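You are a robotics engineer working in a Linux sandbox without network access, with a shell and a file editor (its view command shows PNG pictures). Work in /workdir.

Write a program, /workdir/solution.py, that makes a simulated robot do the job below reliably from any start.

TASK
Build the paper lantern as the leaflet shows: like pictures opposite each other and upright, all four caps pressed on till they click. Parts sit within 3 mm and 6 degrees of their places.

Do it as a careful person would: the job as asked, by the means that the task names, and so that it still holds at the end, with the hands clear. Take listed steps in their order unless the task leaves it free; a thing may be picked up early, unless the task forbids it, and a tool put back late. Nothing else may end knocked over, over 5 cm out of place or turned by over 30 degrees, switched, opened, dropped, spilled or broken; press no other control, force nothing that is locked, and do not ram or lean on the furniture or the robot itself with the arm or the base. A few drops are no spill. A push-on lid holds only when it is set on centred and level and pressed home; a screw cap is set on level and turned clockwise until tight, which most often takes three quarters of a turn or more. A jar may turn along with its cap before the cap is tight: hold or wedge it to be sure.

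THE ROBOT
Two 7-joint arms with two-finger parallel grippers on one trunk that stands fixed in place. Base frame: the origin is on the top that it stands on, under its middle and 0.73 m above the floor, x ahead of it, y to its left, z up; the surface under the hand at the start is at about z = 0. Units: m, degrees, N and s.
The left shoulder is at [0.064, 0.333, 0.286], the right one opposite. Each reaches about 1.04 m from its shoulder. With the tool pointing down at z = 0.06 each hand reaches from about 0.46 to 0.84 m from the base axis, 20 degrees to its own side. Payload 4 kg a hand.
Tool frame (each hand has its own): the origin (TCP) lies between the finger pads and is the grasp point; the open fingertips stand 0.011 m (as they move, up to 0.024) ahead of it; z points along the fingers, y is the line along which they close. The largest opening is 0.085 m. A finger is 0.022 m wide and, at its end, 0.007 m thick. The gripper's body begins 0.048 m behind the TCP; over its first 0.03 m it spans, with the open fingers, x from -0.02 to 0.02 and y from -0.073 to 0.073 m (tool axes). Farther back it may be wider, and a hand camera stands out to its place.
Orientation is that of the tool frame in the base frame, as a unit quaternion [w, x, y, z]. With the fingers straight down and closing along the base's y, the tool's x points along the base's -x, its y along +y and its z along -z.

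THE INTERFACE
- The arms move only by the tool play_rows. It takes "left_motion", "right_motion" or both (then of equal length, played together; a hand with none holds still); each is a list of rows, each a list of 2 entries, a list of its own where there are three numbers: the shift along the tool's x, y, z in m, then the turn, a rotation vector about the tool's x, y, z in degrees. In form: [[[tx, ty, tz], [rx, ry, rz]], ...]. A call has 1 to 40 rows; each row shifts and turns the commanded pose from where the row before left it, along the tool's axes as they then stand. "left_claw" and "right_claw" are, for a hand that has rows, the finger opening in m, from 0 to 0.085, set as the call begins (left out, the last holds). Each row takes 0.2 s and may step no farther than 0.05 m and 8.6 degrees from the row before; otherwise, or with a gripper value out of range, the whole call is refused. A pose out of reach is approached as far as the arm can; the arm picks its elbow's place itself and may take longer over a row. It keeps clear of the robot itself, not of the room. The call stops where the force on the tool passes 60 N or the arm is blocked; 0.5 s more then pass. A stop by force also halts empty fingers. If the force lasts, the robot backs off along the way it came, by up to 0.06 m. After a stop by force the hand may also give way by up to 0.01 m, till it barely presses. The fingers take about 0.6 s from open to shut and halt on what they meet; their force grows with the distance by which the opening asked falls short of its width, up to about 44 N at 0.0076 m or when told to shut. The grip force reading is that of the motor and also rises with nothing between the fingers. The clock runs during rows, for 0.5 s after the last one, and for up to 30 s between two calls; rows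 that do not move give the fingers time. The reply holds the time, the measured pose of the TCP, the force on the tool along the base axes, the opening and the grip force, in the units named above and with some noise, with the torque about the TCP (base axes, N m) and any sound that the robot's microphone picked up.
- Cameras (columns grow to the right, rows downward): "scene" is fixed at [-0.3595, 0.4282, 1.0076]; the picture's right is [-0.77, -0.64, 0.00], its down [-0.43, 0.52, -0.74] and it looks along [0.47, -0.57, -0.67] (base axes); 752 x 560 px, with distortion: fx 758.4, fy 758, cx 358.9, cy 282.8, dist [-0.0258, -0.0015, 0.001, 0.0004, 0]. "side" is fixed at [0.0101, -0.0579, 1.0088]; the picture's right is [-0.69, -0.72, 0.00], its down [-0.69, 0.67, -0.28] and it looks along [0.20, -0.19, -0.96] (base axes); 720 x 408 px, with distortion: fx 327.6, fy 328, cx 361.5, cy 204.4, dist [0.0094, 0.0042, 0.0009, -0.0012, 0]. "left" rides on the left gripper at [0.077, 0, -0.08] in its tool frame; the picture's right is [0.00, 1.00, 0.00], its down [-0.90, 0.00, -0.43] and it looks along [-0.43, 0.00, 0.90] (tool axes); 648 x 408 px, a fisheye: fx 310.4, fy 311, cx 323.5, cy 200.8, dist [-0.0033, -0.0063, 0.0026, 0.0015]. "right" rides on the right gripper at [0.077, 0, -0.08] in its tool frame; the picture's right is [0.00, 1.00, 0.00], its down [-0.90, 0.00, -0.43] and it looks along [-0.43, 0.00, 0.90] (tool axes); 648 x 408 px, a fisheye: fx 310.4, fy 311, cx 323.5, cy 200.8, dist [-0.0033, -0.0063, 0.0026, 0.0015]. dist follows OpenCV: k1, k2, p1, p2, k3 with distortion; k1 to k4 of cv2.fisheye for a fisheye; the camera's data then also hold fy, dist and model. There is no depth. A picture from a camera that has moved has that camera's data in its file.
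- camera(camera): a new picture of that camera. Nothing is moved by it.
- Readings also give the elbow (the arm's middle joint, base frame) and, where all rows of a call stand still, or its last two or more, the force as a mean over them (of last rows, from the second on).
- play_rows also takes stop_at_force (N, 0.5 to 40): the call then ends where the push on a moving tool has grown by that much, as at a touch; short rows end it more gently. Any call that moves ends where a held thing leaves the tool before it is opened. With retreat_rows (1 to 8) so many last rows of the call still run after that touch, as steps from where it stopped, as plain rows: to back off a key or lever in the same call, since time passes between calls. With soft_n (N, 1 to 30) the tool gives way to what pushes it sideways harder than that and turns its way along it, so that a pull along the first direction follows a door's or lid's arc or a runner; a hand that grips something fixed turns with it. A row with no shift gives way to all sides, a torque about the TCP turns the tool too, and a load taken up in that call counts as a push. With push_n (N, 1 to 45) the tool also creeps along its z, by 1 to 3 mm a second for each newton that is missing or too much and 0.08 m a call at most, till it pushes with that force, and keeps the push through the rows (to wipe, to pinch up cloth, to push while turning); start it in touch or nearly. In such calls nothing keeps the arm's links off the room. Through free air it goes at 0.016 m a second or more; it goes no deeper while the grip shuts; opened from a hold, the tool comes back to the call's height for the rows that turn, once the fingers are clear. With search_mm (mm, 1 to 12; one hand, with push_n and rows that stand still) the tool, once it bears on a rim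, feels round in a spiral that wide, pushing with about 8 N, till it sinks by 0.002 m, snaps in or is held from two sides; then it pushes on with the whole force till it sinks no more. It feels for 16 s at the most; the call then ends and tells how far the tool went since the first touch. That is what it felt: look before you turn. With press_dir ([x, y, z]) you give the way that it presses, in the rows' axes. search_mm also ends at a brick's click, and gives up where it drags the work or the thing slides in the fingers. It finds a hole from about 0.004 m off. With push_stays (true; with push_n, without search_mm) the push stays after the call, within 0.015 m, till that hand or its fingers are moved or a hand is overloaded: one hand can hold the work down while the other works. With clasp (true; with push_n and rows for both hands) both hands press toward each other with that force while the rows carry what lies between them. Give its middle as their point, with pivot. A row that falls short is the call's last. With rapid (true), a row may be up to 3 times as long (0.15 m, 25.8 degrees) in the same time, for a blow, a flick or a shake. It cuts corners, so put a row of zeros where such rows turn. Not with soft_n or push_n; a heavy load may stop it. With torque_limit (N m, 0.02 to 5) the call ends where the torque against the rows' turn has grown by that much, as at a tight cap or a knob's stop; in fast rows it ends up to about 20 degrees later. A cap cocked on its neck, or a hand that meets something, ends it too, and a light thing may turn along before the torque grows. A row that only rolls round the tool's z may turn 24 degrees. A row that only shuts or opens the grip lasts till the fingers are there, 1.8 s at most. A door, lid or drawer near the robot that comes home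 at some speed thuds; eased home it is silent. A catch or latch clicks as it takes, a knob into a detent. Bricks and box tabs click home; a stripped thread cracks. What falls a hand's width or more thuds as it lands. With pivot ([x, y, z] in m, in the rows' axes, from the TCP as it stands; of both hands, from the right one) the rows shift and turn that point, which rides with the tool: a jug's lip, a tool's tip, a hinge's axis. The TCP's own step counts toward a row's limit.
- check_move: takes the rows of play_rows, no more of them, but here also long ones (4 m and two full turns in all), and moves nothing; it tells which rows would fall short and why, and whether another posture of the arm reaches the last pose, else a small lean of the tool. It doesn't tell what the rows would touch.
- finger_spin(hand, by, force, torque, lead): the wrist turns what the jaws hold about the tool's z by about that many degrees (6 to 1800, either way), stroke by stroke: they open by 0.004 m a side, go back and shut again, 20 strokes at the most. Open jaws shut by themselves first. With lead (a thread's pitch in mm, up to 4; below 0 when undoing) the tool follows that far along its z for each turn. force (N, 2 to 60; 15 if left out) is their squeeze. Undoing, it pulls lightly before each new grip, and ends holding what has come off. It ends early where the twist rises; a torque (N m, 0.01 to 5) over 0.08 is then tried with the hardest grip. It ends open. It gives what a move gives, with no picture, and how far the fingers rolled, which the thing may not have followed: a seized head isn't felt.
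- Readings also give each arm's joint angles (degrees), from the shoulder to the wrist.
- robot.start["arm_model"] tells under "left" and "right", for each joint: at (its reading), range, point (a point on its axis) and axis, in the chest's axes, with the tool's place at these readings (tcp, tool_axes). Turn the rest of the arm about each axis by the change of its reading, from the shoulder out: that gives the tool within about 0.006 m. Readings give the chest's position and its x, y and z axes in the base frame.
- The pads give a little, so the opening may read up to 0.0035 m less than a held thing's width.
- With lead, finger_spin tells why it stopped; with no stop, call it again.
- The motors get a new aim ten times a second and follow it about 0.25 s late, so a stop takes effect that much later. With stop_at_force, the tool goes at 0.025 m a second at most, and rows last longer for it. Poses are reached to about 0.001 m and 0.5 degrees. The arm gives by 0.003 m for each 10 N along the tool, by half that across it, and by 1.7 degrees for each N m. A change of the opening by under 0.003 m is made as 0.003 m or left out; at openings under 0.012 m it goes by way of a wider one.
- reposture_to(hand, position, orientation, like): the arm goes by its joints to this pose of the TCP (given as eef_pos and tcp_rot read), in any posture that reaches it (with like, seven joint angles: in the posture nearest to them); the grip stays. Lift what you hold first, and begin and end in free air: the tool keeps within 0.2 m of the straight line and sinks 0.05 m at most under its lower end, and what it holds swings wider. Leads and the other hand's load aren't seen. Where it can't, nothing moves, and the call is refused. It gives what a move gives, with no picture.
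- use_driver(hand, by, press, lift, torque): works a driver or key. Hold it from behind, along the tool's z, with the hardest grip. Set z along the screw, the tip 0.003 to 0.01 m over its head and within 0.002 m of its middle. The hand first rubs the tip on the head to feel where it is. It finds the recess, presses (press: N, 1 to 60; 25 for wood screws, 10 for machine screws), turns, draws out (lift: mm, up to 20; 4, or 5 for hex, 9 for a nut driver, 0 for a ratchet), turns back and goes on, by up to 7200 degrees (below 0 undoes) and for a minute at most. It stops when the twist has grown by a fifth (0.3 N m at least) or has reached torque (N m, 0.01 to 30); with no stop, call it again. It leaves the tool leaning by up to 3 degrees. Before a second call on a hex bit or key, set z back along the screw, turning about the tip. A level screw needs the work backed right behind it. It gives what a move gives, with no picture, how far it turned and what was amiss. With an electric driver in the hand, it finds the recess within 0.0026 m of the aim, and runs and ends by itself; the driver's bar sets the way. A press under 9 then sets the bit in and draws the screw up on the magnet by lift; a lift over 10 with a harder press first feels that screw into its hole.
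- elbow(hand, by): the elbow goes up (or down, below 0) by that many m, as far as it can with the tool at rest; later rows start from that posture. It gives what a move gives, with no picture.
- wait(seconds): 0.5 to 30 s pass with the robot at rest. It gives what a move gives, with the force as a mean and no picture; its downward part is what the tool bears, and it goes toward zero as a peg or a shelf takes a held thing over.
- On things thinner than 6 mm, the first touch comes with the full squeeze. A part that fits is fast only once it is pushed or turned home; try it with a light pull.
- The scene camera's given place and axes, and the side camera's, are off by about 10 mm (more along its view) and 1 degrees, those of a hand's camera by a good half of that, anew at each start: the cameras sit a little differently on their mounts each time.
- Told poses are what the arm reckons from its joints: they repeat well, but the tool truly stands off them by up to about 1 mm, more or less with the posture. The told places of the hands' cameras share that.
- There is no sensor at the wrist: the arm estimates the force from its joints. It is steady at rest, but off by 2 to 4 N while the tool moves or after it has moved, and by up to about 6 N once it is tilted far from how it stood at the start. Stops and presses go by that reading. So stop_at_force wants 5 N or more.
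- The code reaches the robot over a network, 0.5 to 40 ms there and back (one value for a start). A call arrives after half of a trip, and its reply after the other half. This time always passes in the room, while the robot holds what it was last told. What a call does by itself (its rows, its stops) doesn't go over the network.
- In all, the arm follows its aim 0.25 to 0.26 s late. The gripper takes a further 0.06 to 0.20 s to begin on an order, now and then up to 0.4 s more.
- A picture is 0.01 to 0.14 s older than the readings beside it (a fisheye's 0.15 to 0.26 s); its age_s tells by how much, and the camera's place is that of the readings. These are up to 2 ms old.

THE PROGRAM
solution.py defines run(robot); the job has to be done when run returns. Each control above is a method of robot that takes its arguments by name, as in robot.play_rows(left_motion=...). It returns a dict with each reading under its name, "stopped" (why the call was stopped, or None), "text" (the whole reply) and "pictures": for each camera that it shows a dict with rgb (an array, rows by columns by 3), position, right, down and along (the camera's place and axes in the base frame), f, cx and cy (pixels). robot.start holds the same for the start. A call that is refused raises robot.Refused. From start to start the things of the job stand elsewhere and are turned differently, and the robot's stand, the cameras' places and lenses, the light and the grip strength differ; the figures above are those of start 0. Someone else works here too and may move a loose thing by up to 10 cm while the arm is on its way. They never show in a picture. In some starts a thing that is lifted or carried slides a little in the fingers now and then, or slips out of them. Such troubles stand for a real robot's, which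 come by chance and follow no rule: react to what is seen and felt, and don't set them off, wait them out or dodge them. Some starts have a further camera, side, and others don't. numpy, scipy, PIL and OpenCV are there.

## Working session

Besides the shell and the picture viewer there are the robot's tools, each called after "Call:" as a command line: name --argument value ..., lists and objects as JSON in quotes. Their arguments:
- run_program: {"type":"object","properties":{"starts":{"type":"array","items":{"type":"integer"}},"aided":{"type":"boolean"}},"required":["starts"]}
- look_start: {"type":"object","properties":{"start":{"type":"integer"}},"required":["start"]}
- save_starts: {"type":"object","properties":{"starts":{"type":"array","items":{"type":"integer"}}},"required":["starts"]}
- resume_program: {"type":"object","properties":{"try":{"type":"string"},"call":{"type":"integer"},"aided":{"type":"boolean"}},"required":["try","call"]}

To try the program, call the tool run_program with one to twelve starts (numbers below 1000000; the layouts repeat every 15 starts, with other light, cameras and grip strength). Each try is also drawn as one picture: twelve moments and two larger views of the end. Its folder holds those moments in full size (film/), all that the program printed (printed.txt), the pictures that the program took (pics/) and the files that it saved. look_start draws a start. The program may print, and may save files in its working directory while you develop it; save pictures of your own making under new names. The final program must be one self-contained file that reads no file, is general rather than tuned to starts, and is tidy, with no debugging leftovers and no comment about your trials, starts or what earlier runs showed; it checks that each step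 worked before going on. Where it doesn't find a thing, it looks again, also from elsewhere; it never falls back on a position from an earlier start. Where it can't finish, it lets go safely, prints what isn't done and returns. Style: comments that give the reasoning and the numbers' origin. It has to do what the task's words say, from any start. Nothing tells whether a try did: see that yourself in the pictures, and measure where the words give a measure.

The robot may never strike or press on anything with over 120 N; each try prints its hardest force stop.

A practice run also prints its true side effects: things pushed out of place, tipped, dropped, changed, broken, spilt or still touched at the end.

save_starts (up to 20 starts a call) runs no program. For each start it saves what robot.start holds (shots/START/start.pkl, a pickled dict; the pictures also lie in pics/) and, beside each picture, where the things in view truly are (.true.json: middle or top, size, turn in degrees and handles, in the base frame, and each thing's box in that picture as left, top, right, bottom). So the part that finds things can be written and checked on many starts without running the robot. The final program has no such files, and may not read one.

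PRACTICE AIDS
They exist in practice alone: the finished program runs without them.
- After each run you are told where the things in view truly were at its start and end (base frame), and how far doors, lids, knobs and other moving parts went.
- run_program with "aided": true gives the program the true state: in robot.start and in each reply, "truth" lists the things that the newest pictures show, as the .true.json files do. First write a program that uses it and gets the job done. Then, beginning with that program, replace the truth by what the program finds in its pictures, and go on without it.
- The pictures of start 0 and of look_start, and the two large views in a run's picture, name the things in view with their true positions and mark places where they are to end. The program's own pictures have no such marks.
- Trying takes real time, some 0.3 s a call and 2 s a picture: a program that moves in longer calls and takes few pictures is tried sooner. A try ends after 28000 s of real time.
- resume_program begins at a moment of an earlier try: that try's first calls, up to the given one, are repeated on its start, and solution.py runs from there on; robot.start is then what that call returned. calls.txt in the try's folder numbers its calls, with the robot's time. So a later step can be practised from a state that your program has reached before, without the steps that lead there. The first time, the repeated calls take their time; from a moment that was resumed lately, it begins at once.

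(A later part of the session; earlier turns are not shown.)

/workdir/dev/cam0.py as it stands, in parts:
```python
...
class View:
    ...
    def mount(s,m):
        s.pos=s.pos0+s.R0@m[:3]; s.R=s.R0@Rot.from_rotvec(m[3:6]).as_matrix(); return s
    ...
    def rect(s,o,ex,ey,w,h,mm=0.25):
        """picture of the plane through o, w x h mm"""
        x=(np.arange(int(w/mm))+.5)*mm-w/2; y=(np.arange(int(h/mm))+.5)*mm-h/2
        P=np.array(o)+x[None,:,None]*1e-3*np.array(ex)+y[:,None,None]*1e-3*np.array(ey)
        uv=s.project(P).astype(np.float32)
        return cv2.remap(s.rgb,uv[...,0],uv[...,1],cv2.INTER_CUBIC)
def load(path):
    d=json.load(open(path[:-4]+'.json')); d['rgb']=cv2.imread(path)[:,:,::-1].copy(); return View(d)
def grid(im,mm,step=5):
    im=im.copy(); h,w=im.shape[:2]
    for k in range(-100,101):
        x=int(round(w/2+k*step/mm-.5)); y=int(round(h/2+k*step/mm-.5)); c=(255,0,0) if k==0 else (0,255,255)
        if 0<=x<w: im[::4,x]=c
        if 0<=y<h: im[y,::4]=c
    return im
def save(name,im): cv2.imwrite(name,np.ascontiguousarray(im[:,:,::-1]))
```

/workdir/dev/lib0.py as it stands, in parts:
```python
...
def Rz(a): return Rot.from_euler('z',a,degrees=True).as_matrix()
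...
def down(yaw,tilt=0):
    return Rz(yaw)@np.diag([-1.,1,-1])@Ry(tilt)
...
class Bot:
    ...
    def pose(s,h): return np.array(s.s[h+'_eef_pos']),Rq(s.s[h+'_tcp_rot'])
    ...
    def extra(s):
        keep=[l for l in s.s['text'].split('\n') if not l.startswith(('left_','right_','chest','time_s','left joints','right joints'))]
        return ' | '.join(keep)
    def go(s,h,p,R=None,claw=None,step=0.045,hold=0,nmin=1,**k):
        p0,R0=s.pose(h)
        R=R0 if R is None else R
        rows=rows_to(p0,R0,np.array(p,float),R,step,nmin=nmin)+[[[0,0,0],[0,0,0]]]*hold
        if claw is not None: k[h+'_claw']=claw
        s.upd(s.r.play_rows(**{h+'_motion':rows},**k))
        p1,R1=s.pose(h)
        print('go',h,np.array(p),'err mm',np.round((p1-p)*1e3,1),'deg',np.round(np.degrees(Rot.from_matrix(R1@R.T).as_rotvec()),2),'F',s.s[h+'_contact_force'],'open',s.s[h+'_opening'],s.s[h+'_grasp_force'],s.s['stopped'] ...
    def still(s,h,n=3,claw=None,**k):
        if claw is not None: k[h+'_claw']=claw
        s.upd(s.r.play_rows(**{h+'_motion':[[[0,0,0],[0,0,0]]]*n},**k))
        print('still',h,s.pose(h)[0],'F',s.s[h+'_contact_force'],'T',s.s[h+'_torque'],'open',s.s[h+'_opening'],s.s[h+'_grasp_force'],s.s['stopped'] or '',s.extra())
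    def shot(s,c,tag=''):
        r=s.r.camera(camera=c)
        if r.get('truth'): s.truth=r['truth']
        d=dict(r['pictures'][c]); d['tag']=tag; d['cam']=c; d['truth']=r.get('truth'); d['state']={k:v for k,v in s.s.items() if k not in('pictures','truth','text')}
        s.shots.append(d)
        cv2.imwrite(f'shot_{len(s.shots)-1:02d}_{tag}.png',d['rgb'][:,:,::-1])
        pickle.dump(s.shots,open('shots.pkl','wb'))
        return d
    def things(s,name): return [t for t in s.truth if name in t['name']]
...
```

View /tmp/a.png

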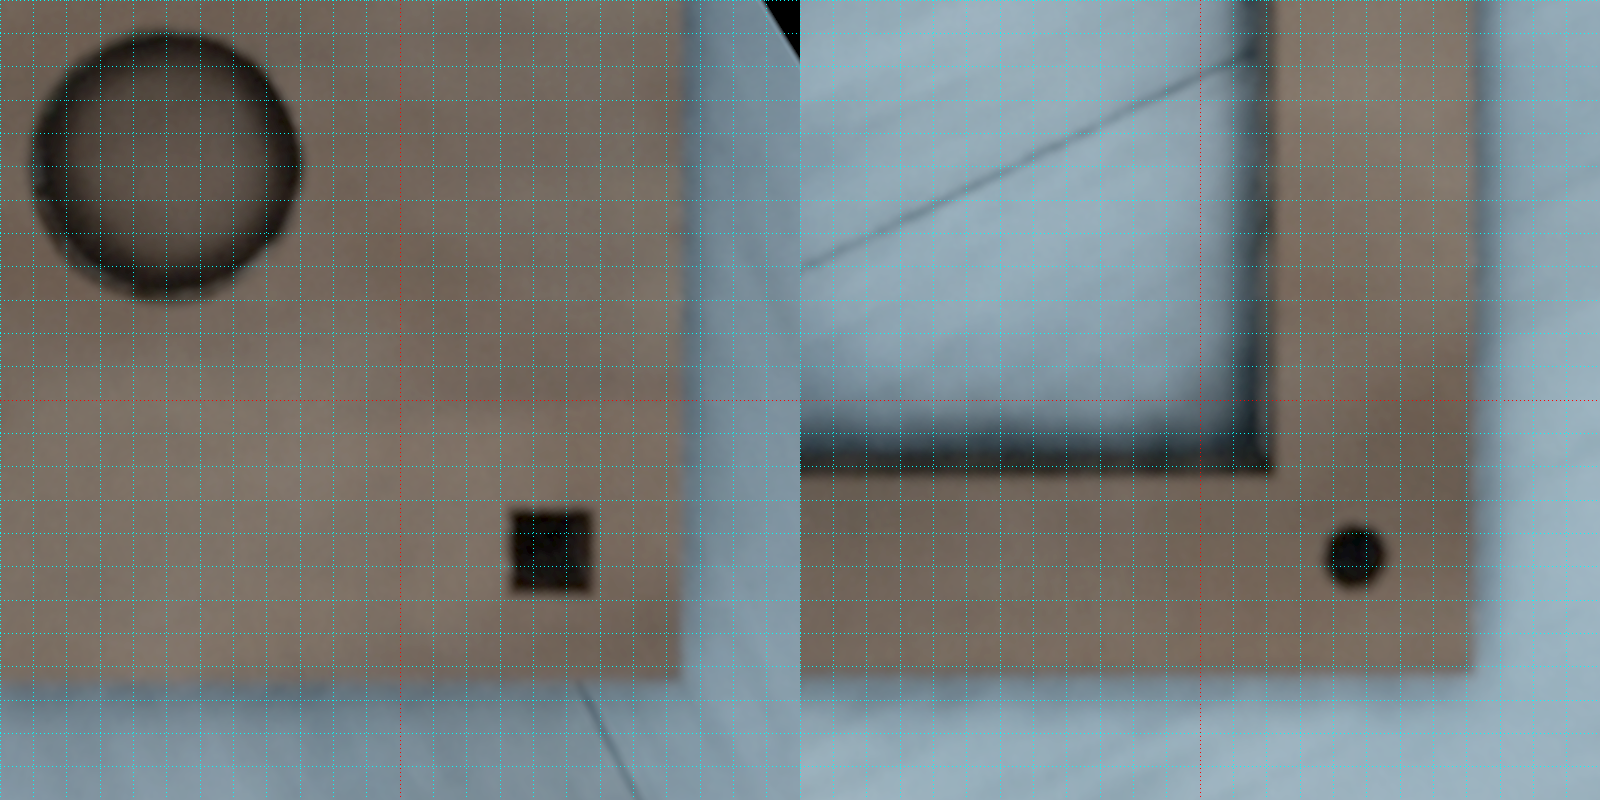

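```bash
cd /workdir; cat > /tmp/m.py <<'EOF'
import sys; sys.path.insert(0,'/workdir/dev')
from cam0 import *
S=pickle.load(open('runs/006_start13/shots.pkl','rb'));S5=pickle.load(open('runs/005_start13/shots.pkl','rb'))
m,x=pickle.load(open('/tmp/m13.pkl','rb'))
v=View(S[21]).mount(m); a=grid(v.rect([0.3535,0.2043,0.157],Rz(178)[:,0],Rz(178)[:,1],32,32,0.06),0.06,2)
v=View(S5[1]).mount(m); b=grid(v.rect([0.3535,0.2043,0.167],[0,1,0],[0,0,-1],32,32,0.06),0.06,2)
v=View(S[22]).mount(m); c=grid(v.rect([0.629,0.076,0.012],[0,1,0],[0,0,-1],32,32,0.06),0.06,2)
c=(255*(c/255.)**0.6).astype(np.uint8)
v=View(S5[8]); d=grid(v.rect([0.5,-0.006,0.282],[1,0,0],[0,0,-1],32,32,0.06),0.06,2)
v=View(S[24]); e=grid(v.rect([0.648,-0.116,0.04],Rz(20)[:,1],[0,0,-1],80,80,0.15),0.15,5)
v=View(S[26]); f=grid(v.rect([0.528,-0.238,0.075],Rz(95)[:,0],[0,0,-1],133.3,133.3,0.25),0.25,10)
save('/tmp/a.png',np.vstack([np.hstack([a,b,c]),np.hstack([d,e,f])]))
EOF
python3 /tmp/m.py
```

```text
(no output)
```

View /tmp/a.png

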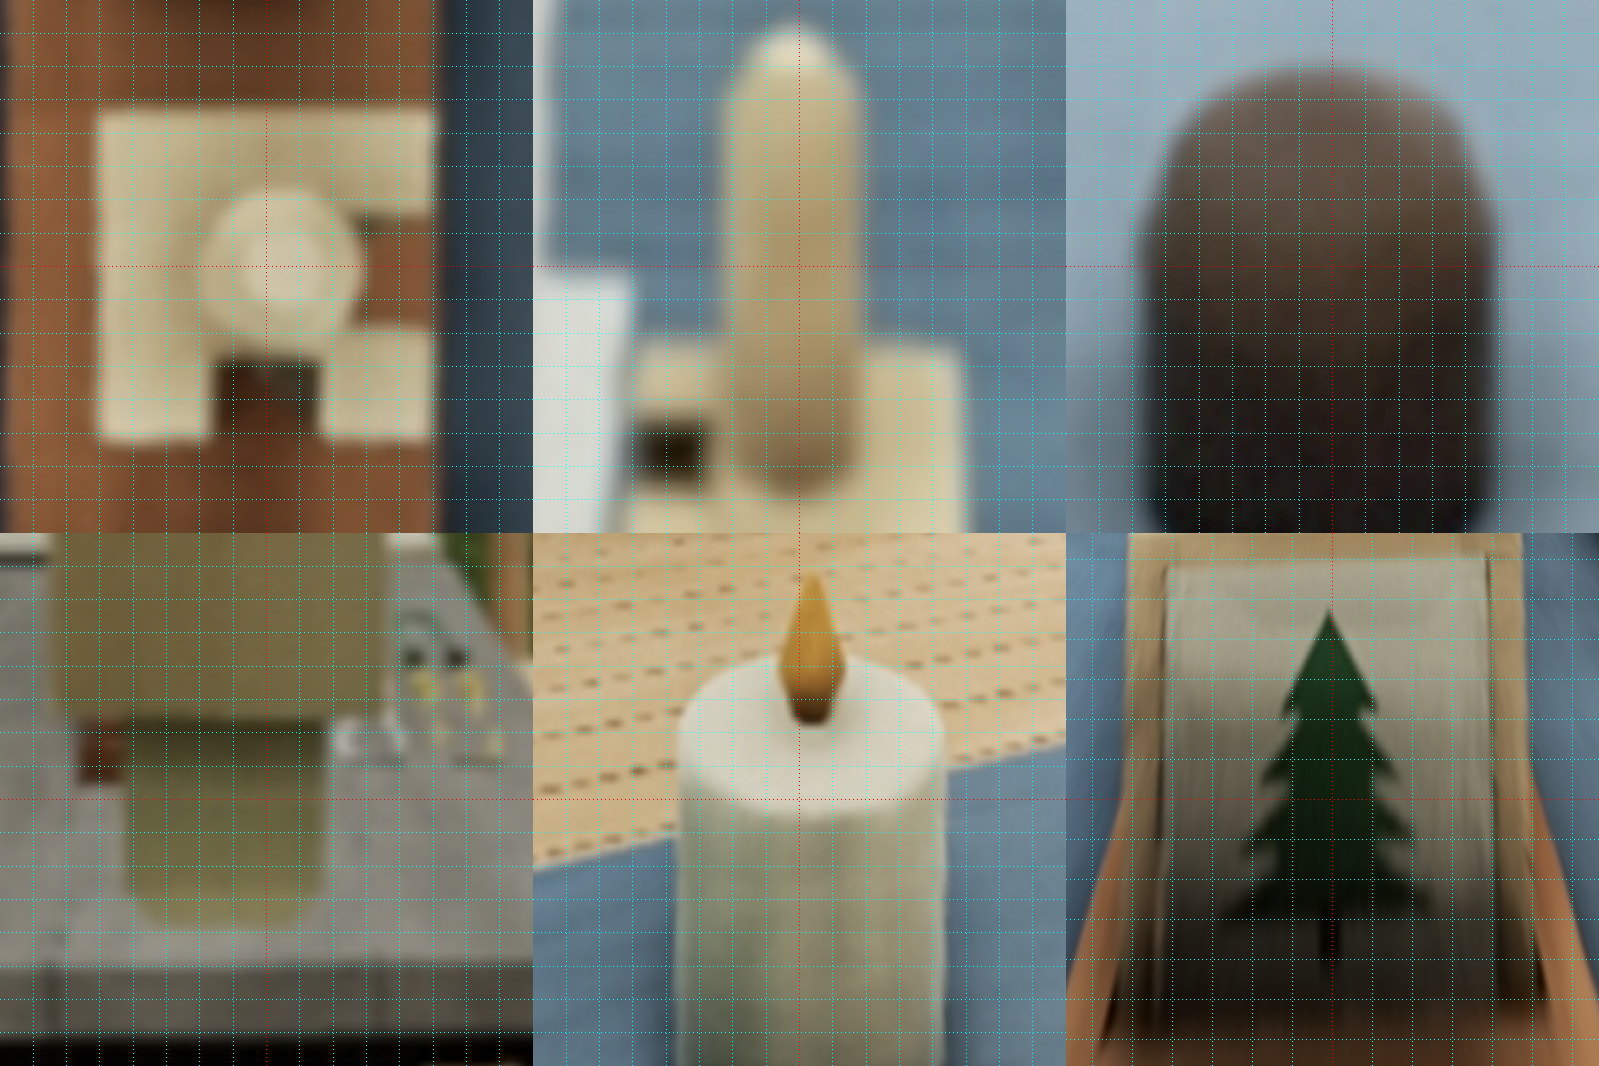

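```bash
cd /workdir
cat > solution.py <<'EOF'
import sys; sys.path.insert(0,'/workdir/dev')
from lib0 import *
def run(robot):
    b=Bot(robot)
    B=np.array([0.4190,-0.0257,0.0]); BY=-152.48
    posts=sorted(b.things('grooved'),key=lambda t:t['centre'][1]); caps=b.things('cap'); crown=b.things('crown')[0]; cand=b.things('candle')[0]
    pans=sorted([t for t in b.things('panel') if 'rack' not in t['name']],key=lambda t:t['name'],reverse=True)
    def wrap(a): return (a+180)%360-180
    def up(h,z):
        p,_=b.pose(h); b.go(h,[p[0],p[1],z])
    def exact(h,p,R):
        b.go(h,p,R,hold=2); b.go(h,p,R,hold=2)
    h='left'
    b.go('right',[0.45,-0.4,0.33])
    # candle (right)
    h='right'; c=np.array(cand['centre'])
    b.repost(h,[c[0],c[1],0.25],down(90)); b.go(h,[c[0],c[1],0.045],down(90),claw=0.07); b.still(h,3,claw=0.03); up(h,0.2)
    b.go(h,[B[0],B[1],0.15],down(90)); exact(h,[B[0],B[1],0.045+0.03],down(90)); b.shot(h,'candle')
    b.go(h,[B[0],B[1],0.045],down(90),stop_at_force=12); b.still(h,3); b.still(h,3,claw=0.07); up(h,0.3); b.go(h,[0.45,-0.35,0.33])
    h='left'
    P=[[0.3518,0.1543],[0.3535,0.2043],[0.3552,0.2543],[0.357,0.3043]]
    for i,t in enumerate(posts):
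        k=[0,1,3,2][i]
        c=P[i]; y=88; gy=wrap(y-t['yaw'])
        py=BY+90*k; s=B+Rz(py)@[-0.058,-0.058,0]; ty=wrap(py+gy)
        if abs(wrap(ty-90))>100 and 0: y+=180; ty+=180
        b.repost(h,[c[0],c[1],0.3],down(y)); b.go(h,[c[0],c[1],0.22],down(y),claw=0.04,hold=2); exact(h,[c[0],c[1],0.145],down(y)); b.still(h,3,claw=0.0)
        up(h,0.36)
        b.repost(h,[s[0],s[1],0.40],down(ty))
        exact(h,[s[0],s[1],0.145+0.016+0.004],down(ty)); b.shot(h,'post')
        b.go(h,[s[0],s[1],0.140],down(ty),stop_at_force=12); b.still(h,3)
        b.still(h,8,push_n=25)
        b.still(h,3,claw=0.04); up(h,0.3)
        b.shot(h,'after')
        print([ (t['centre'],t['yaw'],t['tilt'],t['foot_top_z']) for t in b.truth if 'groov' in t['name'] or 'base' in t['name'] or 'candle' in t['name']])
EOF
```

```text
(no output)
```

Call:
run_program --starts '[13]' --aided true

```text
start 13: the program ran to its end; ended at 157 s after 78 calls; force stops 0; side effects: none; picture: runs/007_start13/film.png
truly, at the start (base frame, m): lantern base middle [0.419, -0.026, 0.013], turned -153.0 degrees; battery candle middle [0.648, -0.116, 0.036], turned -33.0 degrees; grooved post middle [0.352, 0.154, 0.095], turned 88.0 degrees; grooved post middle [0.354, 0.204, 0.095], turned 178.0 degrees; grooved post middle [0.355, 0.254, 0.095], turned 88.0 degrees; grooved post middle [0.357, 0.304, 0.095], turned -2.0 degrees; toadstool panel middle [0.572, -0.233, 0.071], turned 95.0 degrees; fir panel middle [0.527, -0.238, 0.071], turned 95.0 degrees; toadstool panel middle [0.438, -0.246, 0.071], turned 95.0 degrees; fir panel middle [0.482, -0.242, 0.071], turned 95.0 degrees; crown frame middle [0.546, 0.299, 0.006], turned -64.0 degrees; post cap middle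 [0.629, 0.076, 0.011], turned -90.0 degrees; post cap middle [0.561, 0.015, 0.011], turned 172.0 degrees; post cap middle [0.609, 0.03, 0.011], turned -119.0 degrees; post cap middle [0.416, 0.284, 0.011], turned -79.0 degrees; panel rack middle [0.507, -0.239, 0.014], turned 95.0 degrees
truly, at the end (base frame, m): lantern base middle [0.419, -0.026, 0.013], turned -152.0 degrees; battery candle middle [0.419, -0.026, 0.052], turned -33.0 degrees; grooved post middle [0.443, 0.053, 0.097], turned -152.0 degrees; grooved post middle [0.341, -0.001, 0.097], turned -62.0 degrees; grooved post middle [0.498, -0.05, 0.097], turned 117.0 degrees; grooved post middle [0.603, 0.022, 0.01], turned 80.0 degrees; toadstool panel middle [0.572, -0.233, 0.071], turned 95.0 degrees; fir panel middle [0.527, -0.238, 0.071], turned 95.0 degrees; toadstool panel middle [0.438, -0.246, 0.071], turned 95.0 degrees; fir panel middle [0.482, -0.242, 0.071], turned 95.0 degrees; crown frame middle [0.546, 0.299, 0.006], turned -64.0 degrees; post cap middle [0.629, 0.076, 0.011], turned -90.0 degrees; post cap middle [0.562, 0.007, 0.011], turned 169.0 degrees; post cap middle [0.593, 0.152, 0.011], turned -94.0 degrees; post cap middle [0.416, 0.284, 0.011], turned -79.0 degrees; paper lantern leaflet middle [0.189, -0.029, 0.133], turned 89.0 degrees
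.16] F [1.5, -0.6, -1.2] open 0.04 0.1  
[([0.419, -0.026, 0.013], -152.0, 0, [0.0, 0.026]), ([0.419, -0.026, 0.052], -33.0, 0, [0.016, 0.088]), ([0.443, 0.053, 0.097], -152.0, 0, [0.012, 0.181]), ([0.341, -0.001, 0.097], -62.0, 0, [0.012, 0.181]), ([0.498, -0.05, 0.097], 117.0, 0, [0.012, 0.181]), ([0.357, 0.304, 0.095], -2.0, 0, [0.01, 0.179])]
rep left [0.357  0.3043 0.3   ] like [-82.   7. -95. 108.   7.  73.  78.] got [-70.2, 6.9, -80.6, 106.7, 7.2, 72.2, 79.5] err [-0.5 -0.3  0.1] [-0.   -0.16  0.06] dt 5.7  
go left [0.357  0.3043 0.22  ] err mm [0.1 0.3 0. ] deg [0.01 0.32 0.06] F [0.7, -1.0, -0.5] open 0.04 0.0  
go left [0.357  0.3043 0.145 ] err mm [ 0.2 -0.2 -0.2] deg [ 0.16 -0.    0.06] F [1.1, 0.0, 0.0] open 0.04 0.1  
go left [0.357  0.3043 0.145 ] err mm [ 0.4 -0.1  0. ] deg [ 0.16 -0.    0.06] F [1.1, 0.0, 0.0] open 0.04 0.0  
still left [0.3573 0.3045 0.1451] F [0.5, 0.3, 0.4] T [-0.22, 0.02, 0.19] open 0.02 42.8  
go left [0.3573 0.3045 0.36  ] err mm [-1.2  1.3  0.2] deg [-0.24 -0.08  0.16] F [1.1, 0.5, -2.1] open 0.02 42.8  
rep left [ 0.3944 -0.1039  0.4   ] like [ 52.  35.  -0.  40.  -0. 105.  10.] got [18.9, 26.1, -27.1, 56.1, 11.7, 100.2, 26.5] err [ 67.7 170.8  12.3] [ 0.   0.  -5.5] dt 5.0 stopped (left hand): the held thing left the tool; the commanded pose is now the measured one heard: thud | stopped (left hand): the held thing left the tool; the commanded pose is now the measured one
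go left [ 0.3944 -0.1039  0.165 ] err mm [ 2.9  3.8 -0.6] deg [ 0.35 -0.08  0.63] F [0.8, 0.0, 0.0] open 0.0 34.1  heard: thud
go left [ 0.3944 -0.1039  0.165 ] err mm [-0.2  0.   0.2] deg [-0.2   0.12 -0.19] F [0.7, 0.2, -0.1] open 0.0 34.3  
go left [ 0.3944 -0.1039  0.14  ] err mm [ 0.2  0.  -0.2] deg [-0.14  0.22 -0.19] F [1.3, -1.0, -0.8] open 0.0 34.4  
still left [ 0.3947 -0.1045  0.1403] F [1.4, -1.1, -0.6] T [0.01, 0.05, 0.12] open 0.0 34.6  
still left [ 0.3946 -0.104   0.0915] F [0.7, 0.2, 0.7] T [-0.06, 0.09, 0.29] open 0.0 34.1  
still left [ 0.3948 -0.1039  0.0922] F [1.0, -0.4, -0.3] T [0.1, 0.14, 0.21] open 0.04 0.1  
go left [ 0.3948 -0.1039  0.3   ] err mm [0.2 0.3 0.6] deg [-0.06 -0.1  -0.  ] F [2.6, 0.1, -1.9] open 0.04 0.1  
[([0.419, -0.026, 0.013], -152.0, 0, [0.0, 0.026]), ([0.419, -0.026, 0.052], -33.0, 0, [0.016, 0.088]), ([0.443, 0.053, 0.097], -152.0, 0, [0.012, 0.181]), ([0.341, -0.001, 0.097], -62.0, 0, [0.012, 0.181]), ([0.498, -0.05, 0.097], 117.0, 0, [0.012, 0.181]), ([0.603, 0.022, 0.01], 80.0, 90, [0.0, 0.02])]
```

```bash
cd /workdir/runs/007_start13; sed -n 2,27p printed.txt | cut -c1-260 | sed 's/deg \[[^]]*\]//'; grep -n "heard" printed.txt | cut -c1-20,150-300
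```

```text
rep right [ 0.648 -0.116  0.25 ] like [  20.   48.   -0.   44.   -0.   88. -110.] got [20.2, 47.9, 1.1, 43.7, -0.9, 88.6, -109.2] err [-0.1 -0.1 -0.4] [0.   0.16 0.32] dt 13.5  
go right [ 0.648 -0.116  0.045] err mm [1. 0. 1.]  F [-0.7, -0.9, 1.3] open 0.0705 0.1  
still right [ 0.6485 -0.1163  0.0451] F [-0.8, -0.7, 0.4] T [0.07, -0.13, 0.19] open 0.0397 42.1  
go right [ 0.6485 -0.1163  0.2   ] err mm [-0.5  0.5  0.4]  F [-0.7, -0.6, -0.2] open 0.0397 42.6  
go right [ 0.419  -0.0257  0.15  ] err mm [ 0.   0.9 -1.3]  F [-0.4, -0.4, 0.4] open 0.0397 42.4  
go right [ 0.419  -0.0257  0.075 ] err mm [-0.1  0.4  0.4]  F [-1.1, -1.0, 0.3] open 0.0397 42.0  
go right [ 0.419  -0.0257  0.075 ] err mm [ 0.4 -0.3 -0.4]  F [-1.2, -0.6, 0.4] open 0.0397 42.2  
go right [ 0.419  -0.0257  0.045 ] err mm [ 0.1 -0.3 16.2]  F [-1.4, -0.5, 1.5] open 0.0397 42.4 stopped in row 1 (right hand): the force on the tool changed by as much as was asked; the commanded pose now lies on the row's line, as far 
still right [ 0.4191 -0.026   0.0612] F [-1.2, -0.1, 0.6] T [-0.1, -0.08, 0.02] open 0.0397 42.3  
still right [ 0.4191 -0.026   0.0612] F [-1.2, -0.2, 0.3] T [-0.07, -0.1, 0.05] open 0.0699 0.1  
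go right [ 0.4191 -0.026   0.3   ] err mm [-0.9  0.5  0.1]  F [-0.5, -0.7, 0.4] open 0.0699 0.0  
go right [ 0.45 -0.35  0.33] err mm [1.1 0.8 0. ]  F [-1.4, -0.6, 0.4] open 0.0699 0.1  
rep left [0.3518 0.1543 0.3   ] like [ 31.   6.   0. 102.  -0.  72.  61.] got [25.1, 5.7, -6.4, 101.9, 0.6, 72.4, 60.3] err [-0.7  0.   0.2] [0.   0.   0.06] dt 4.5  
go left [0.3518 0.1543 0.22  ] err mm [ 0.2  0.  -0.5]  F [2.7, 0.5, -0.2] open 0.0403 0.1  
go left [0.3518 0.1543 0.145 ] err mm [0.  0.4 0. ]  F [1.6, -0.6, -0.5] open 0.0403 0.0  
go left [0.3518 0.1543 0.145 ] err mm [ 1.  -0.3  0.1]  F [1.5, -0.7, -0.6] open 0.0403 0.0  
still left [0.3527 0.154  0.1451] F [1.3, -0.4, -0.6] T [-0.16, 0.17, 0.09] open 0.02 42.7  
go left [0.3527 0.154  0.36  ] err mm [-2.1 -0.5  0.3]  F [1.1, 0.8, -0.4] open 0.02 42.9  
rep left [0.4436 0.0525 0.4   ] like [ 36.  23.  -0.  61.   0.  96. -63.] got [36.4, 22.6, 1.1, 61.0, -0.5, 96.5, -62.7] err [-0.1 -0.2 -0.5] [-0.03  0.11 -0.23] dt 6.9  
go left [0.4436 0.0525 0.165 ] err mm [ 0.7 -0.   0.2]  F [0.8, 0.4, -1.5] open 0.02 42.2  
go left [0.4436 0.0525 0.165 ] err mm [-0.2  0.5  0.3]  F [0.9, 0.3, -1.3] open 0.02 42.7  
go left [0.4436 0.0525 0.14  ] err mm [ 1.2 -0.2 11.7]  F [-0.3, -0.2, 0.4] open 0.02 43.1 stopped in row 1 (left hand): the force on the tool changed by as much as was asked; the commanded pose now lies on the row's line, as far along as t
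still left [0.4442 0.0523 0.1517] F [1.4, -0.7, -0.5] T [-0.18, -0.28, 0.14] open 0.02 43.2  
still left [0.4447 0.0515 0.1514] F [-2.8, 2.7, 25.0] T [0.17, 0.18, 0.17] open 0.02 43.1  
still left [0.4446 0.0516 0.1516] F [-0.3, 0.8, -1.2] T [-0.16, -0.2, 0.09] open 0.04 0.1  
go left [0.4446 0.0516 0.3   ] err mm [ -1.    1.7 -13.8]  F [0.9, -0.1, -1.0] open 0.04 0.0  
65:rep left [ 0.3944.3] [ 0.   0.  -5.5] dt 5.0 stopped (left hand): the held thing left the tool; the commanded pose is now the measured one heard: thud | stopped (left h
66:go left [ 0.3944 
```

View /workdir/runs/007_start13/film.png

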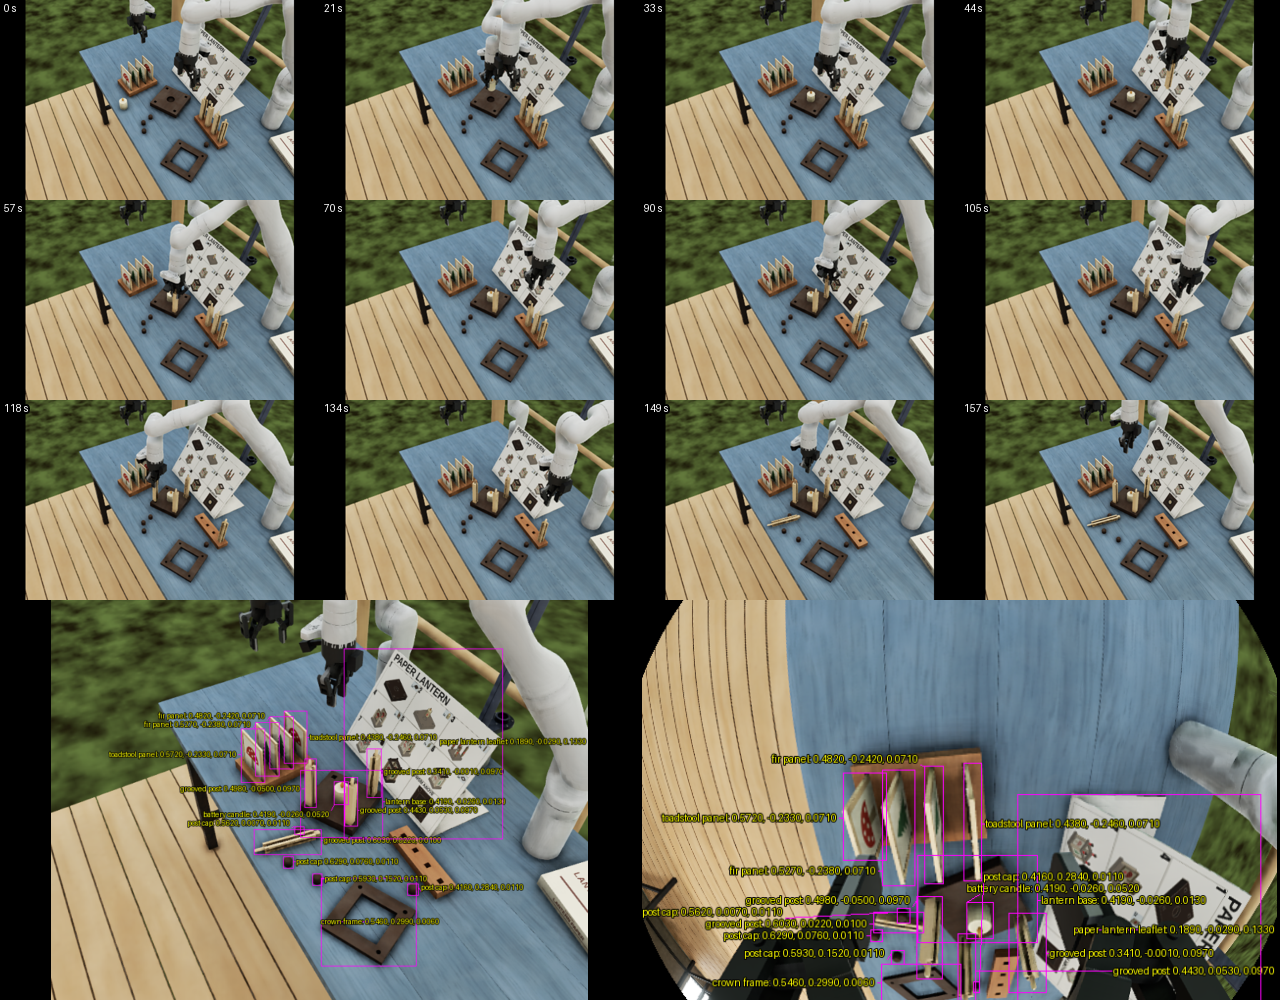

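```bash
cd /workdir/runs/007_start13; sed -n 28,58p printed.txt | grep -A3 "stopped in" | cut -c1-330 | sed 's/deg \[[^]]*\]//'; python3 -c "
import cv2,numpy as np,glob
f=sorted(glob.glob('shot_*post.png'))[:3]+sorted(glob.glob('shot_*candle.png'))
a=[cv2.resize(cv2.imread(x)[80:408,184:464],None,fx=1.5,fy=1.5,interpolation=cv2.INTER_CUBIC) for x in f]
cv2.imwrite('/tmp/a.png',np.hstack(a))"
```

```text
go left [ 0.3408 -0.0011  0.14  ] err mm [ 0.  -0.   7.5]  F [1.2, 0.5, 0.3] open 0.02 42.8 stopped in row 1 (left hand): the force on the tool changed by as much as was asked; the commanded pose now lies on the row's line, as far along as the tool got stopped in row 1 (left hand): the force on the tool ch
still left [ 0.3409 -0.0012  0.1475] F [1.1, 0.4, 0.0] T [-0.26, 0.23, 0.24] open 0.02 42.6  
still left [ 0.3418 -0.0019  0.1472] F [-2.6, 3.7, 24.8] T [0.08, 0.44, 0.26] open 0.02 42.7  
still left [ 0.3417 -0.0019  0.1473] F [1.4, 0.3, 0.0] T [-0.22, 0.19, 0.23] open 0.04 0.1  
--
go left [ 0.4972 -0.0503  0.14  ] err mm [ 0.3 -0.3  7.1]  F [1.3, 0.5, -0.1] open 0.02 42.7 stopped in row 1 (left hand): the force on the tool changed by as much as was asked; the commanded pose now lies on the row's line, as far along as the tool got stopped in row 1 (left hand): the force on the tool c
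still left [ 0.4974 -0.0505  0.147 ] F [1.5, 0.6, -0.2] T [-0.17, 0.13, 0.21] open 0.02 42.6  
still left [ 0.4986 -0.0528  0.1469] F [-3.4, 3.1, 25.5] T [-0.05, 0.37, 0.17] open 0.02 43.2  
still left [ 0.4984 -0.0529  0.147 ] F [0.7, -0.2, -0.9] T [-0.19, 0.12, 0.14] open 0.04 0.1  
```

View /tmp/a.png

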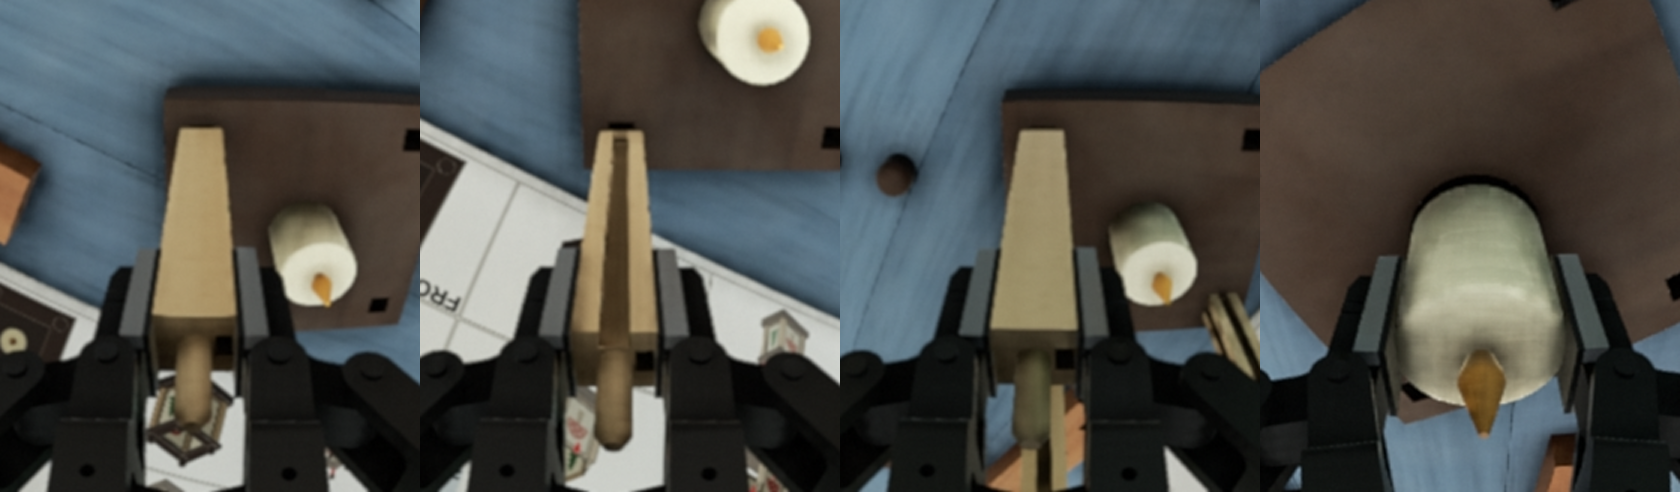

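```bash
cd /workdir; python3 - <<'EOF'
s=open('solution.py').read()
s=s.replace("""            b.still(h,8,push_n=25)""","")
s=s.replace("""        print([ (t['centre'],t['yaw'],t['tilt'],t['foot_top_z']) for t in b.truth if 'groov' in t['name'] or 'base' in t['name'] or 'candle' in t['name']])
""","""    def tr(n): print('TRUTH',[(t['name'],t['centre'],t['yaw'],t['tilt'],t['foot_top_z']) for t in b.truth if any(k in t['name'] for k in n)])
    tr(['groov','base'])
    b.go(h,[0.45,0.3,0.33])
    h='right'
    for i,t in enumerate(pans):
        k=[0,2,1,3][i]; y=95
        c=np.array(t['centre']); py=BY+90*k; s=B+Rz(py)@[0,-0.058,0]; ty=wrap(py)
        if abs(wrap(ty-y))>90: ty=wrap(ty+180)
        b.repost(h,[c[0],c[1],0.3],down(y)); b.go(h,[c[0],c[1],0.2],down(y),claw=0.03,hold=2); exact(h,[c[0],c[1],0.135],down(y)); b.shot(h,'panel0'); b.still(h,3,claw=0.0)
        up(h,0.34); b.shot(h,'panel1')
        b.repost(h,[s[0],s[1],0.36],down(ty))
        z=0.135-0.006+0.026
        exact(h,[s[0],s[1],z+0.132+0.005],down(ty)); b.shot(h,'panel2')
        b.go(h,[s[0],s[1],z+0.11],down(ty),stop_at_force=8); b.go(h,[s[0],s[1],z-0.005],down(ty),stop_at_force=8); b.shot(h,'panel3')
        b.still(h,3,claw=0.02); up(h,0.3)
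        b.shot(h,'after'); tr(['panel'])
    b.go(h,[0.45,-0.35,0.33])
    h='left'
    c=np.array([0.546,0.299,0]); y=-64+90; g=c+Rz(y)@[0,0.061,0]; ty=BY+180
    b.repost(h,[g[0],g[1],0.25],down(y)); b.go(h,[g[0],g[1],0.06],down(y),claw=0.05,hold=2); b.go(h,[g[0],g[1],0.01],down(y),stop_at_force=6)
    zt=b.pose(h)[0][2]; exact(h,[g[0],g[1],zt+0.003],down(y)); b.still(h,3,claw=0.0); b.shot(h,'crown0'); up(h,0.3); b.shot(h,'crown1')
    s=B+Rz(ty)@[0,0.061,0]
    b.go(h,[s[0],s[1],0.3],down(ty)); exact(h,[s[0],s[1],zt+0.003+0.185],down(ty)); b.shot(h,'crown2')
    b.go(h,[s[0],s[1],zt+0.15],down(ty),stop_at_force=10); b.shot(h,'crown3'); b.still(h,3,claw=0.05); up(h,0.3); b.shot(h,'after'); tr(['crown'])
    for i,t in enumerate(caps):
        c=np.array(t['centre']); y=90 if i%2 else 0; s=B+Rz(BY+90*i)@[0.058,0.058,0]
        b.repost(h,[c[0],c[1],0.28],down(y)); b.go(h,[c[0],c[1],0.06],down(y),claw=0.035,hold=2); exact(h,[c[0],c[1],0.027],down(y)); b.still(h,3,claw=0.0); b.shot(h,'cap0')
        up(h,0.28); b.go(h,[s[0],s[1],0.28]); exact(h,[s[0],s[1],0.027+0.186],down(y)); b.shot(h,'cap1')
        b.go(h,[s[0],s[1],0.027+0.16],down(y),stop_at_force=[8,15,25,35][i]); b.still(h,2)
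        b.still(h,8,push_n=30); b.shot(h,'cap2'); b.still(h,3,claw=0.035); up(h,0.3); b.shot(h,'after'); tr(['cap'])
""")
open('solution.py','w').write(s)
s=open('dev/lib0.py').read()
s=s.replace("return ' | '.join(keep)","return ' | '.join(k[:90] for k in keep if not k.startswith('stopped'))").replace("s.s['stopped'] or ''","(s.s['stopped'] or '')[:75]")
open('dev/lib0.py','w').write(s)
EOF
```

```text
(no output)
```

Call:
run_program --starts '[28]' --aided true

```text
start 28: the program ran to its end; ended at 426 s after 242 calls; force stops 0; side effects: none; picture: runs/008_start28/film.png
truly, at the start (base frame, m): lantern base middle [0.419, -0.026, 0.013], turned -153.0 degrees; battery candle middle [0.648, -0.116, 0.036], turned -33.0 degrees; grooved post middle [0.352, 0.154, 0.095], turned 88.0 degrees; grooved post middle [0.354, 0.204, 0.095], turned 178.0 degrees; grooved post middle [0.355, 0.254, 0.095], turned 88.0 degrees; grooved post middle [0.357, 0.304, 0.095], turned -2.0 degrees; toadstool panel middle [0.572, -0.233, 0.071], turned 95.0 degrees; fir panel middle [0.527, -0.238, 0.071], turned 95.0 degrees; toadstool panel middle [0.438, -0.246, 0.071], turned 95.0 degrees; fir panel middle [0.482, -0.242, 0.071], turned 95.0 degrees; crown frame middle [0.546, 0.299, 0.006], turned -64.0 degrees; post cap middle [0.629, 0.076, 0.011], turned -90.0 degrees; post cap middle [0.561, 0.015, 0.011], turned 172.0 degrees; post cap middle [0.609, 0.03, 0.011], turned -119.0 degrees; post cap middle [0.416, 0.284, 0.011], turned -79.0 degrees; panel rack middle [0.507, -0.239, 0.014], turned 95.0 degrees
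truly, at the end (base frame, m): lantern base middle [0.42, -0.026, 0.013], turned -153.0 degrees; battery candle middle [0.42, -0.026, 0.052], turned -33.0 degrees; grooved post middle [0.444, 0.052, 0.097], turned -152.0 degrees; grooved post middle [0.342, -0.001, 0.097], turned -62.0 degrees; grooved post middle [0.498, -0.051, 0.097], turned 117.0 degrees; grooved post middle [0.395, -0.104, 0.097], turned 26.0 degrees; toadstool panel middle [0.393, 0.026, 0.091], turned 28.0 degrees; fir panel middle [0.368, -0.053, 0.091], turned 118.0 degrees; toadstool panel middle [0.446, -0.077, 0.091], turned 27.0 degrees; fir panel middle [0.471, 0.0, 0.091], turned 118.0 degrees; crown frame middle [0.42, -0.026, 0.163], turned -63.0 degrees; post cap middle [0.395, -0.104, 0.18], turned -90.0 degrees; post cap middle [0.497, -0.051, 0.18], turned 169.0 degrees; post cap middle [0.444, 0.052, 0.18], turned -114.0 degrees; post cap middle [0.342, -0.001, 0.18], turned -77.0 degrees; paper lantern leaflet middle [0.189, -0.029, 0.133], turned 89.0 degrees
2.2, 14.8] T [-0.04, -0.24, 0.01] open 0.0213 41.3  
still left [0.4465 0.05   0.1942] F [-3.7, 3.4, 29.4] T [0.08, -0.22, 0.01] open 0.0213 41.8  
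still left [0.4463 0.0502 0.1943] F [-0.8, 1.5, 0.5] T [-0.13, -0.28, 0.05] open 0.0348 0.0  
go left [0.4463 0.0502 0.3   ] err mm [ -1.5   2.1 -17.4] deg [ 0.    0.69 -0.11] F [-0.4, 0.8, -0.3] open 0.0348 0.1  
TRUTH [('post cap', [0.395, -0.104, 0.18], -90.0, 0, [0.169, 0.191]), ('post cap', [0.498, -0.051, 0.18], 169.0, 0, [0.169, 0.191]), ('post cap', [0.444, 0.052, 0.18], -114.0, 0, [0.169, 0.191]), ('post cap', [0.416, 0.284, 0.011], -79.0, 0, [0.0, 0.022])]
rep left [0.416 0.284 0.28 ] like [  7.   9.  -0. 102.  -0.  69.  83.] got [9.4, 8.6, 2.9, 102.2, -0.6, 68.9, 83.7] err [-0.2  0.6  0.3] [-0.16 -0.16  0.  ] dt 3.8  
go left [0.416 0.284 0.06 ] err mm [-0.8  0.4 -0.6] deg [0.32 0.16 0.  ] F [-0.1, 0.4, -0.8] open 0.0348 0.0  
go left [0.416 0.284 0.027] err mm [ 0.4 -0.6  0.6] deg [-0.08 -0.24  0.  ] F [-0.4, 0.3, -0.2] open 0.0348 0.0  
go left [0.416 0.284 0.027] err mm [-0.2  0.1 -0.7] deg [-0.08 -0.24  0.  ] F [-0.7, 0.9, -0.4] open 0.0348 0.0  
still left [0.416  0.2841 0.0263] F [-1.6, -0.2, -0.5] T [0.05, -0.54, 0.14] open 0.0216 41.5  
go left [0.416  0.2841 0.28  ] err mm [-1.3 -1.2  0.1] deg [ 0.32 -0.   -0.  ] F [0.0, -0.1, -0.6] open 0.0216 42.1  
go left [ 0.3408 -0.0011  0.28  ] err mm [ 0.6 -0.6  0.4] deg [0. 0. 0.] F [-1.0, -1.1, -1.1] open 0.0216 42.1  
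go left [ 0.3408 -0.0011  0.213 ] err mm [-0.2  0.5 -0.2] deg [-0.08  0.24  0.  ] F [-1.5, 0.6, -0.9] open 0.0216 42.1  
go left [ 0.3408 -0.0011  0.213 ] err mm [ 0.4 -0.3 -0.3] deg [ 0.24 -0.24  0.  ] F [-1.7, 1.3, -0.8] open 0.0216 42.4  
go left [ 0.3408 -0.0011  0.187 ] err mm [ 1.4 -1.6  8.7] deg [-0.41 -0.08 -0.16] F [-1.7, 1.0, 14.9] open 0.0216 42.0  heard: snap
still left [ 0.3422 -0.0027  0.1957] F [-1.7, 1.0, 15.0] T [-0.06, -0.26, 0.27] open 0.0216 42.1  
still left [ 0.3427 -0.0034  0.1939] F [-2.5, 3.0, 30.1] T [-0.1, -0.07, 0.14] open 0.0213 42.0  
still left [ 0.3429 -0.0031  0.1939] F [-1.7, 0.4, -0.7] T [-0.15, -0.49, 0.02] open 0.0352 0.1  
go left [ 0.3429 -0.0031  0.3   ] err mm [ -1.7   1.7 -14.8] deg [0.16 0.   0.08] F [-1.4, -0.1, -1.4] open 0.0352 0.2  
TRUTH [('post cap', [0.395, -0.104, 0.18], -90.0, 0, [0.169, 0.191]), ('post cap', [0.497, -0.051, 0.18], 169.0, 0, [0.169, 0.191]), ('post cap', [0.444, 0.052, 0.18], -114.0, 0, [0.169, 0.191]), ('post cap', [0.342, -0.001, 0.18], -77.0, 0, [0.169, 0.191])]
```

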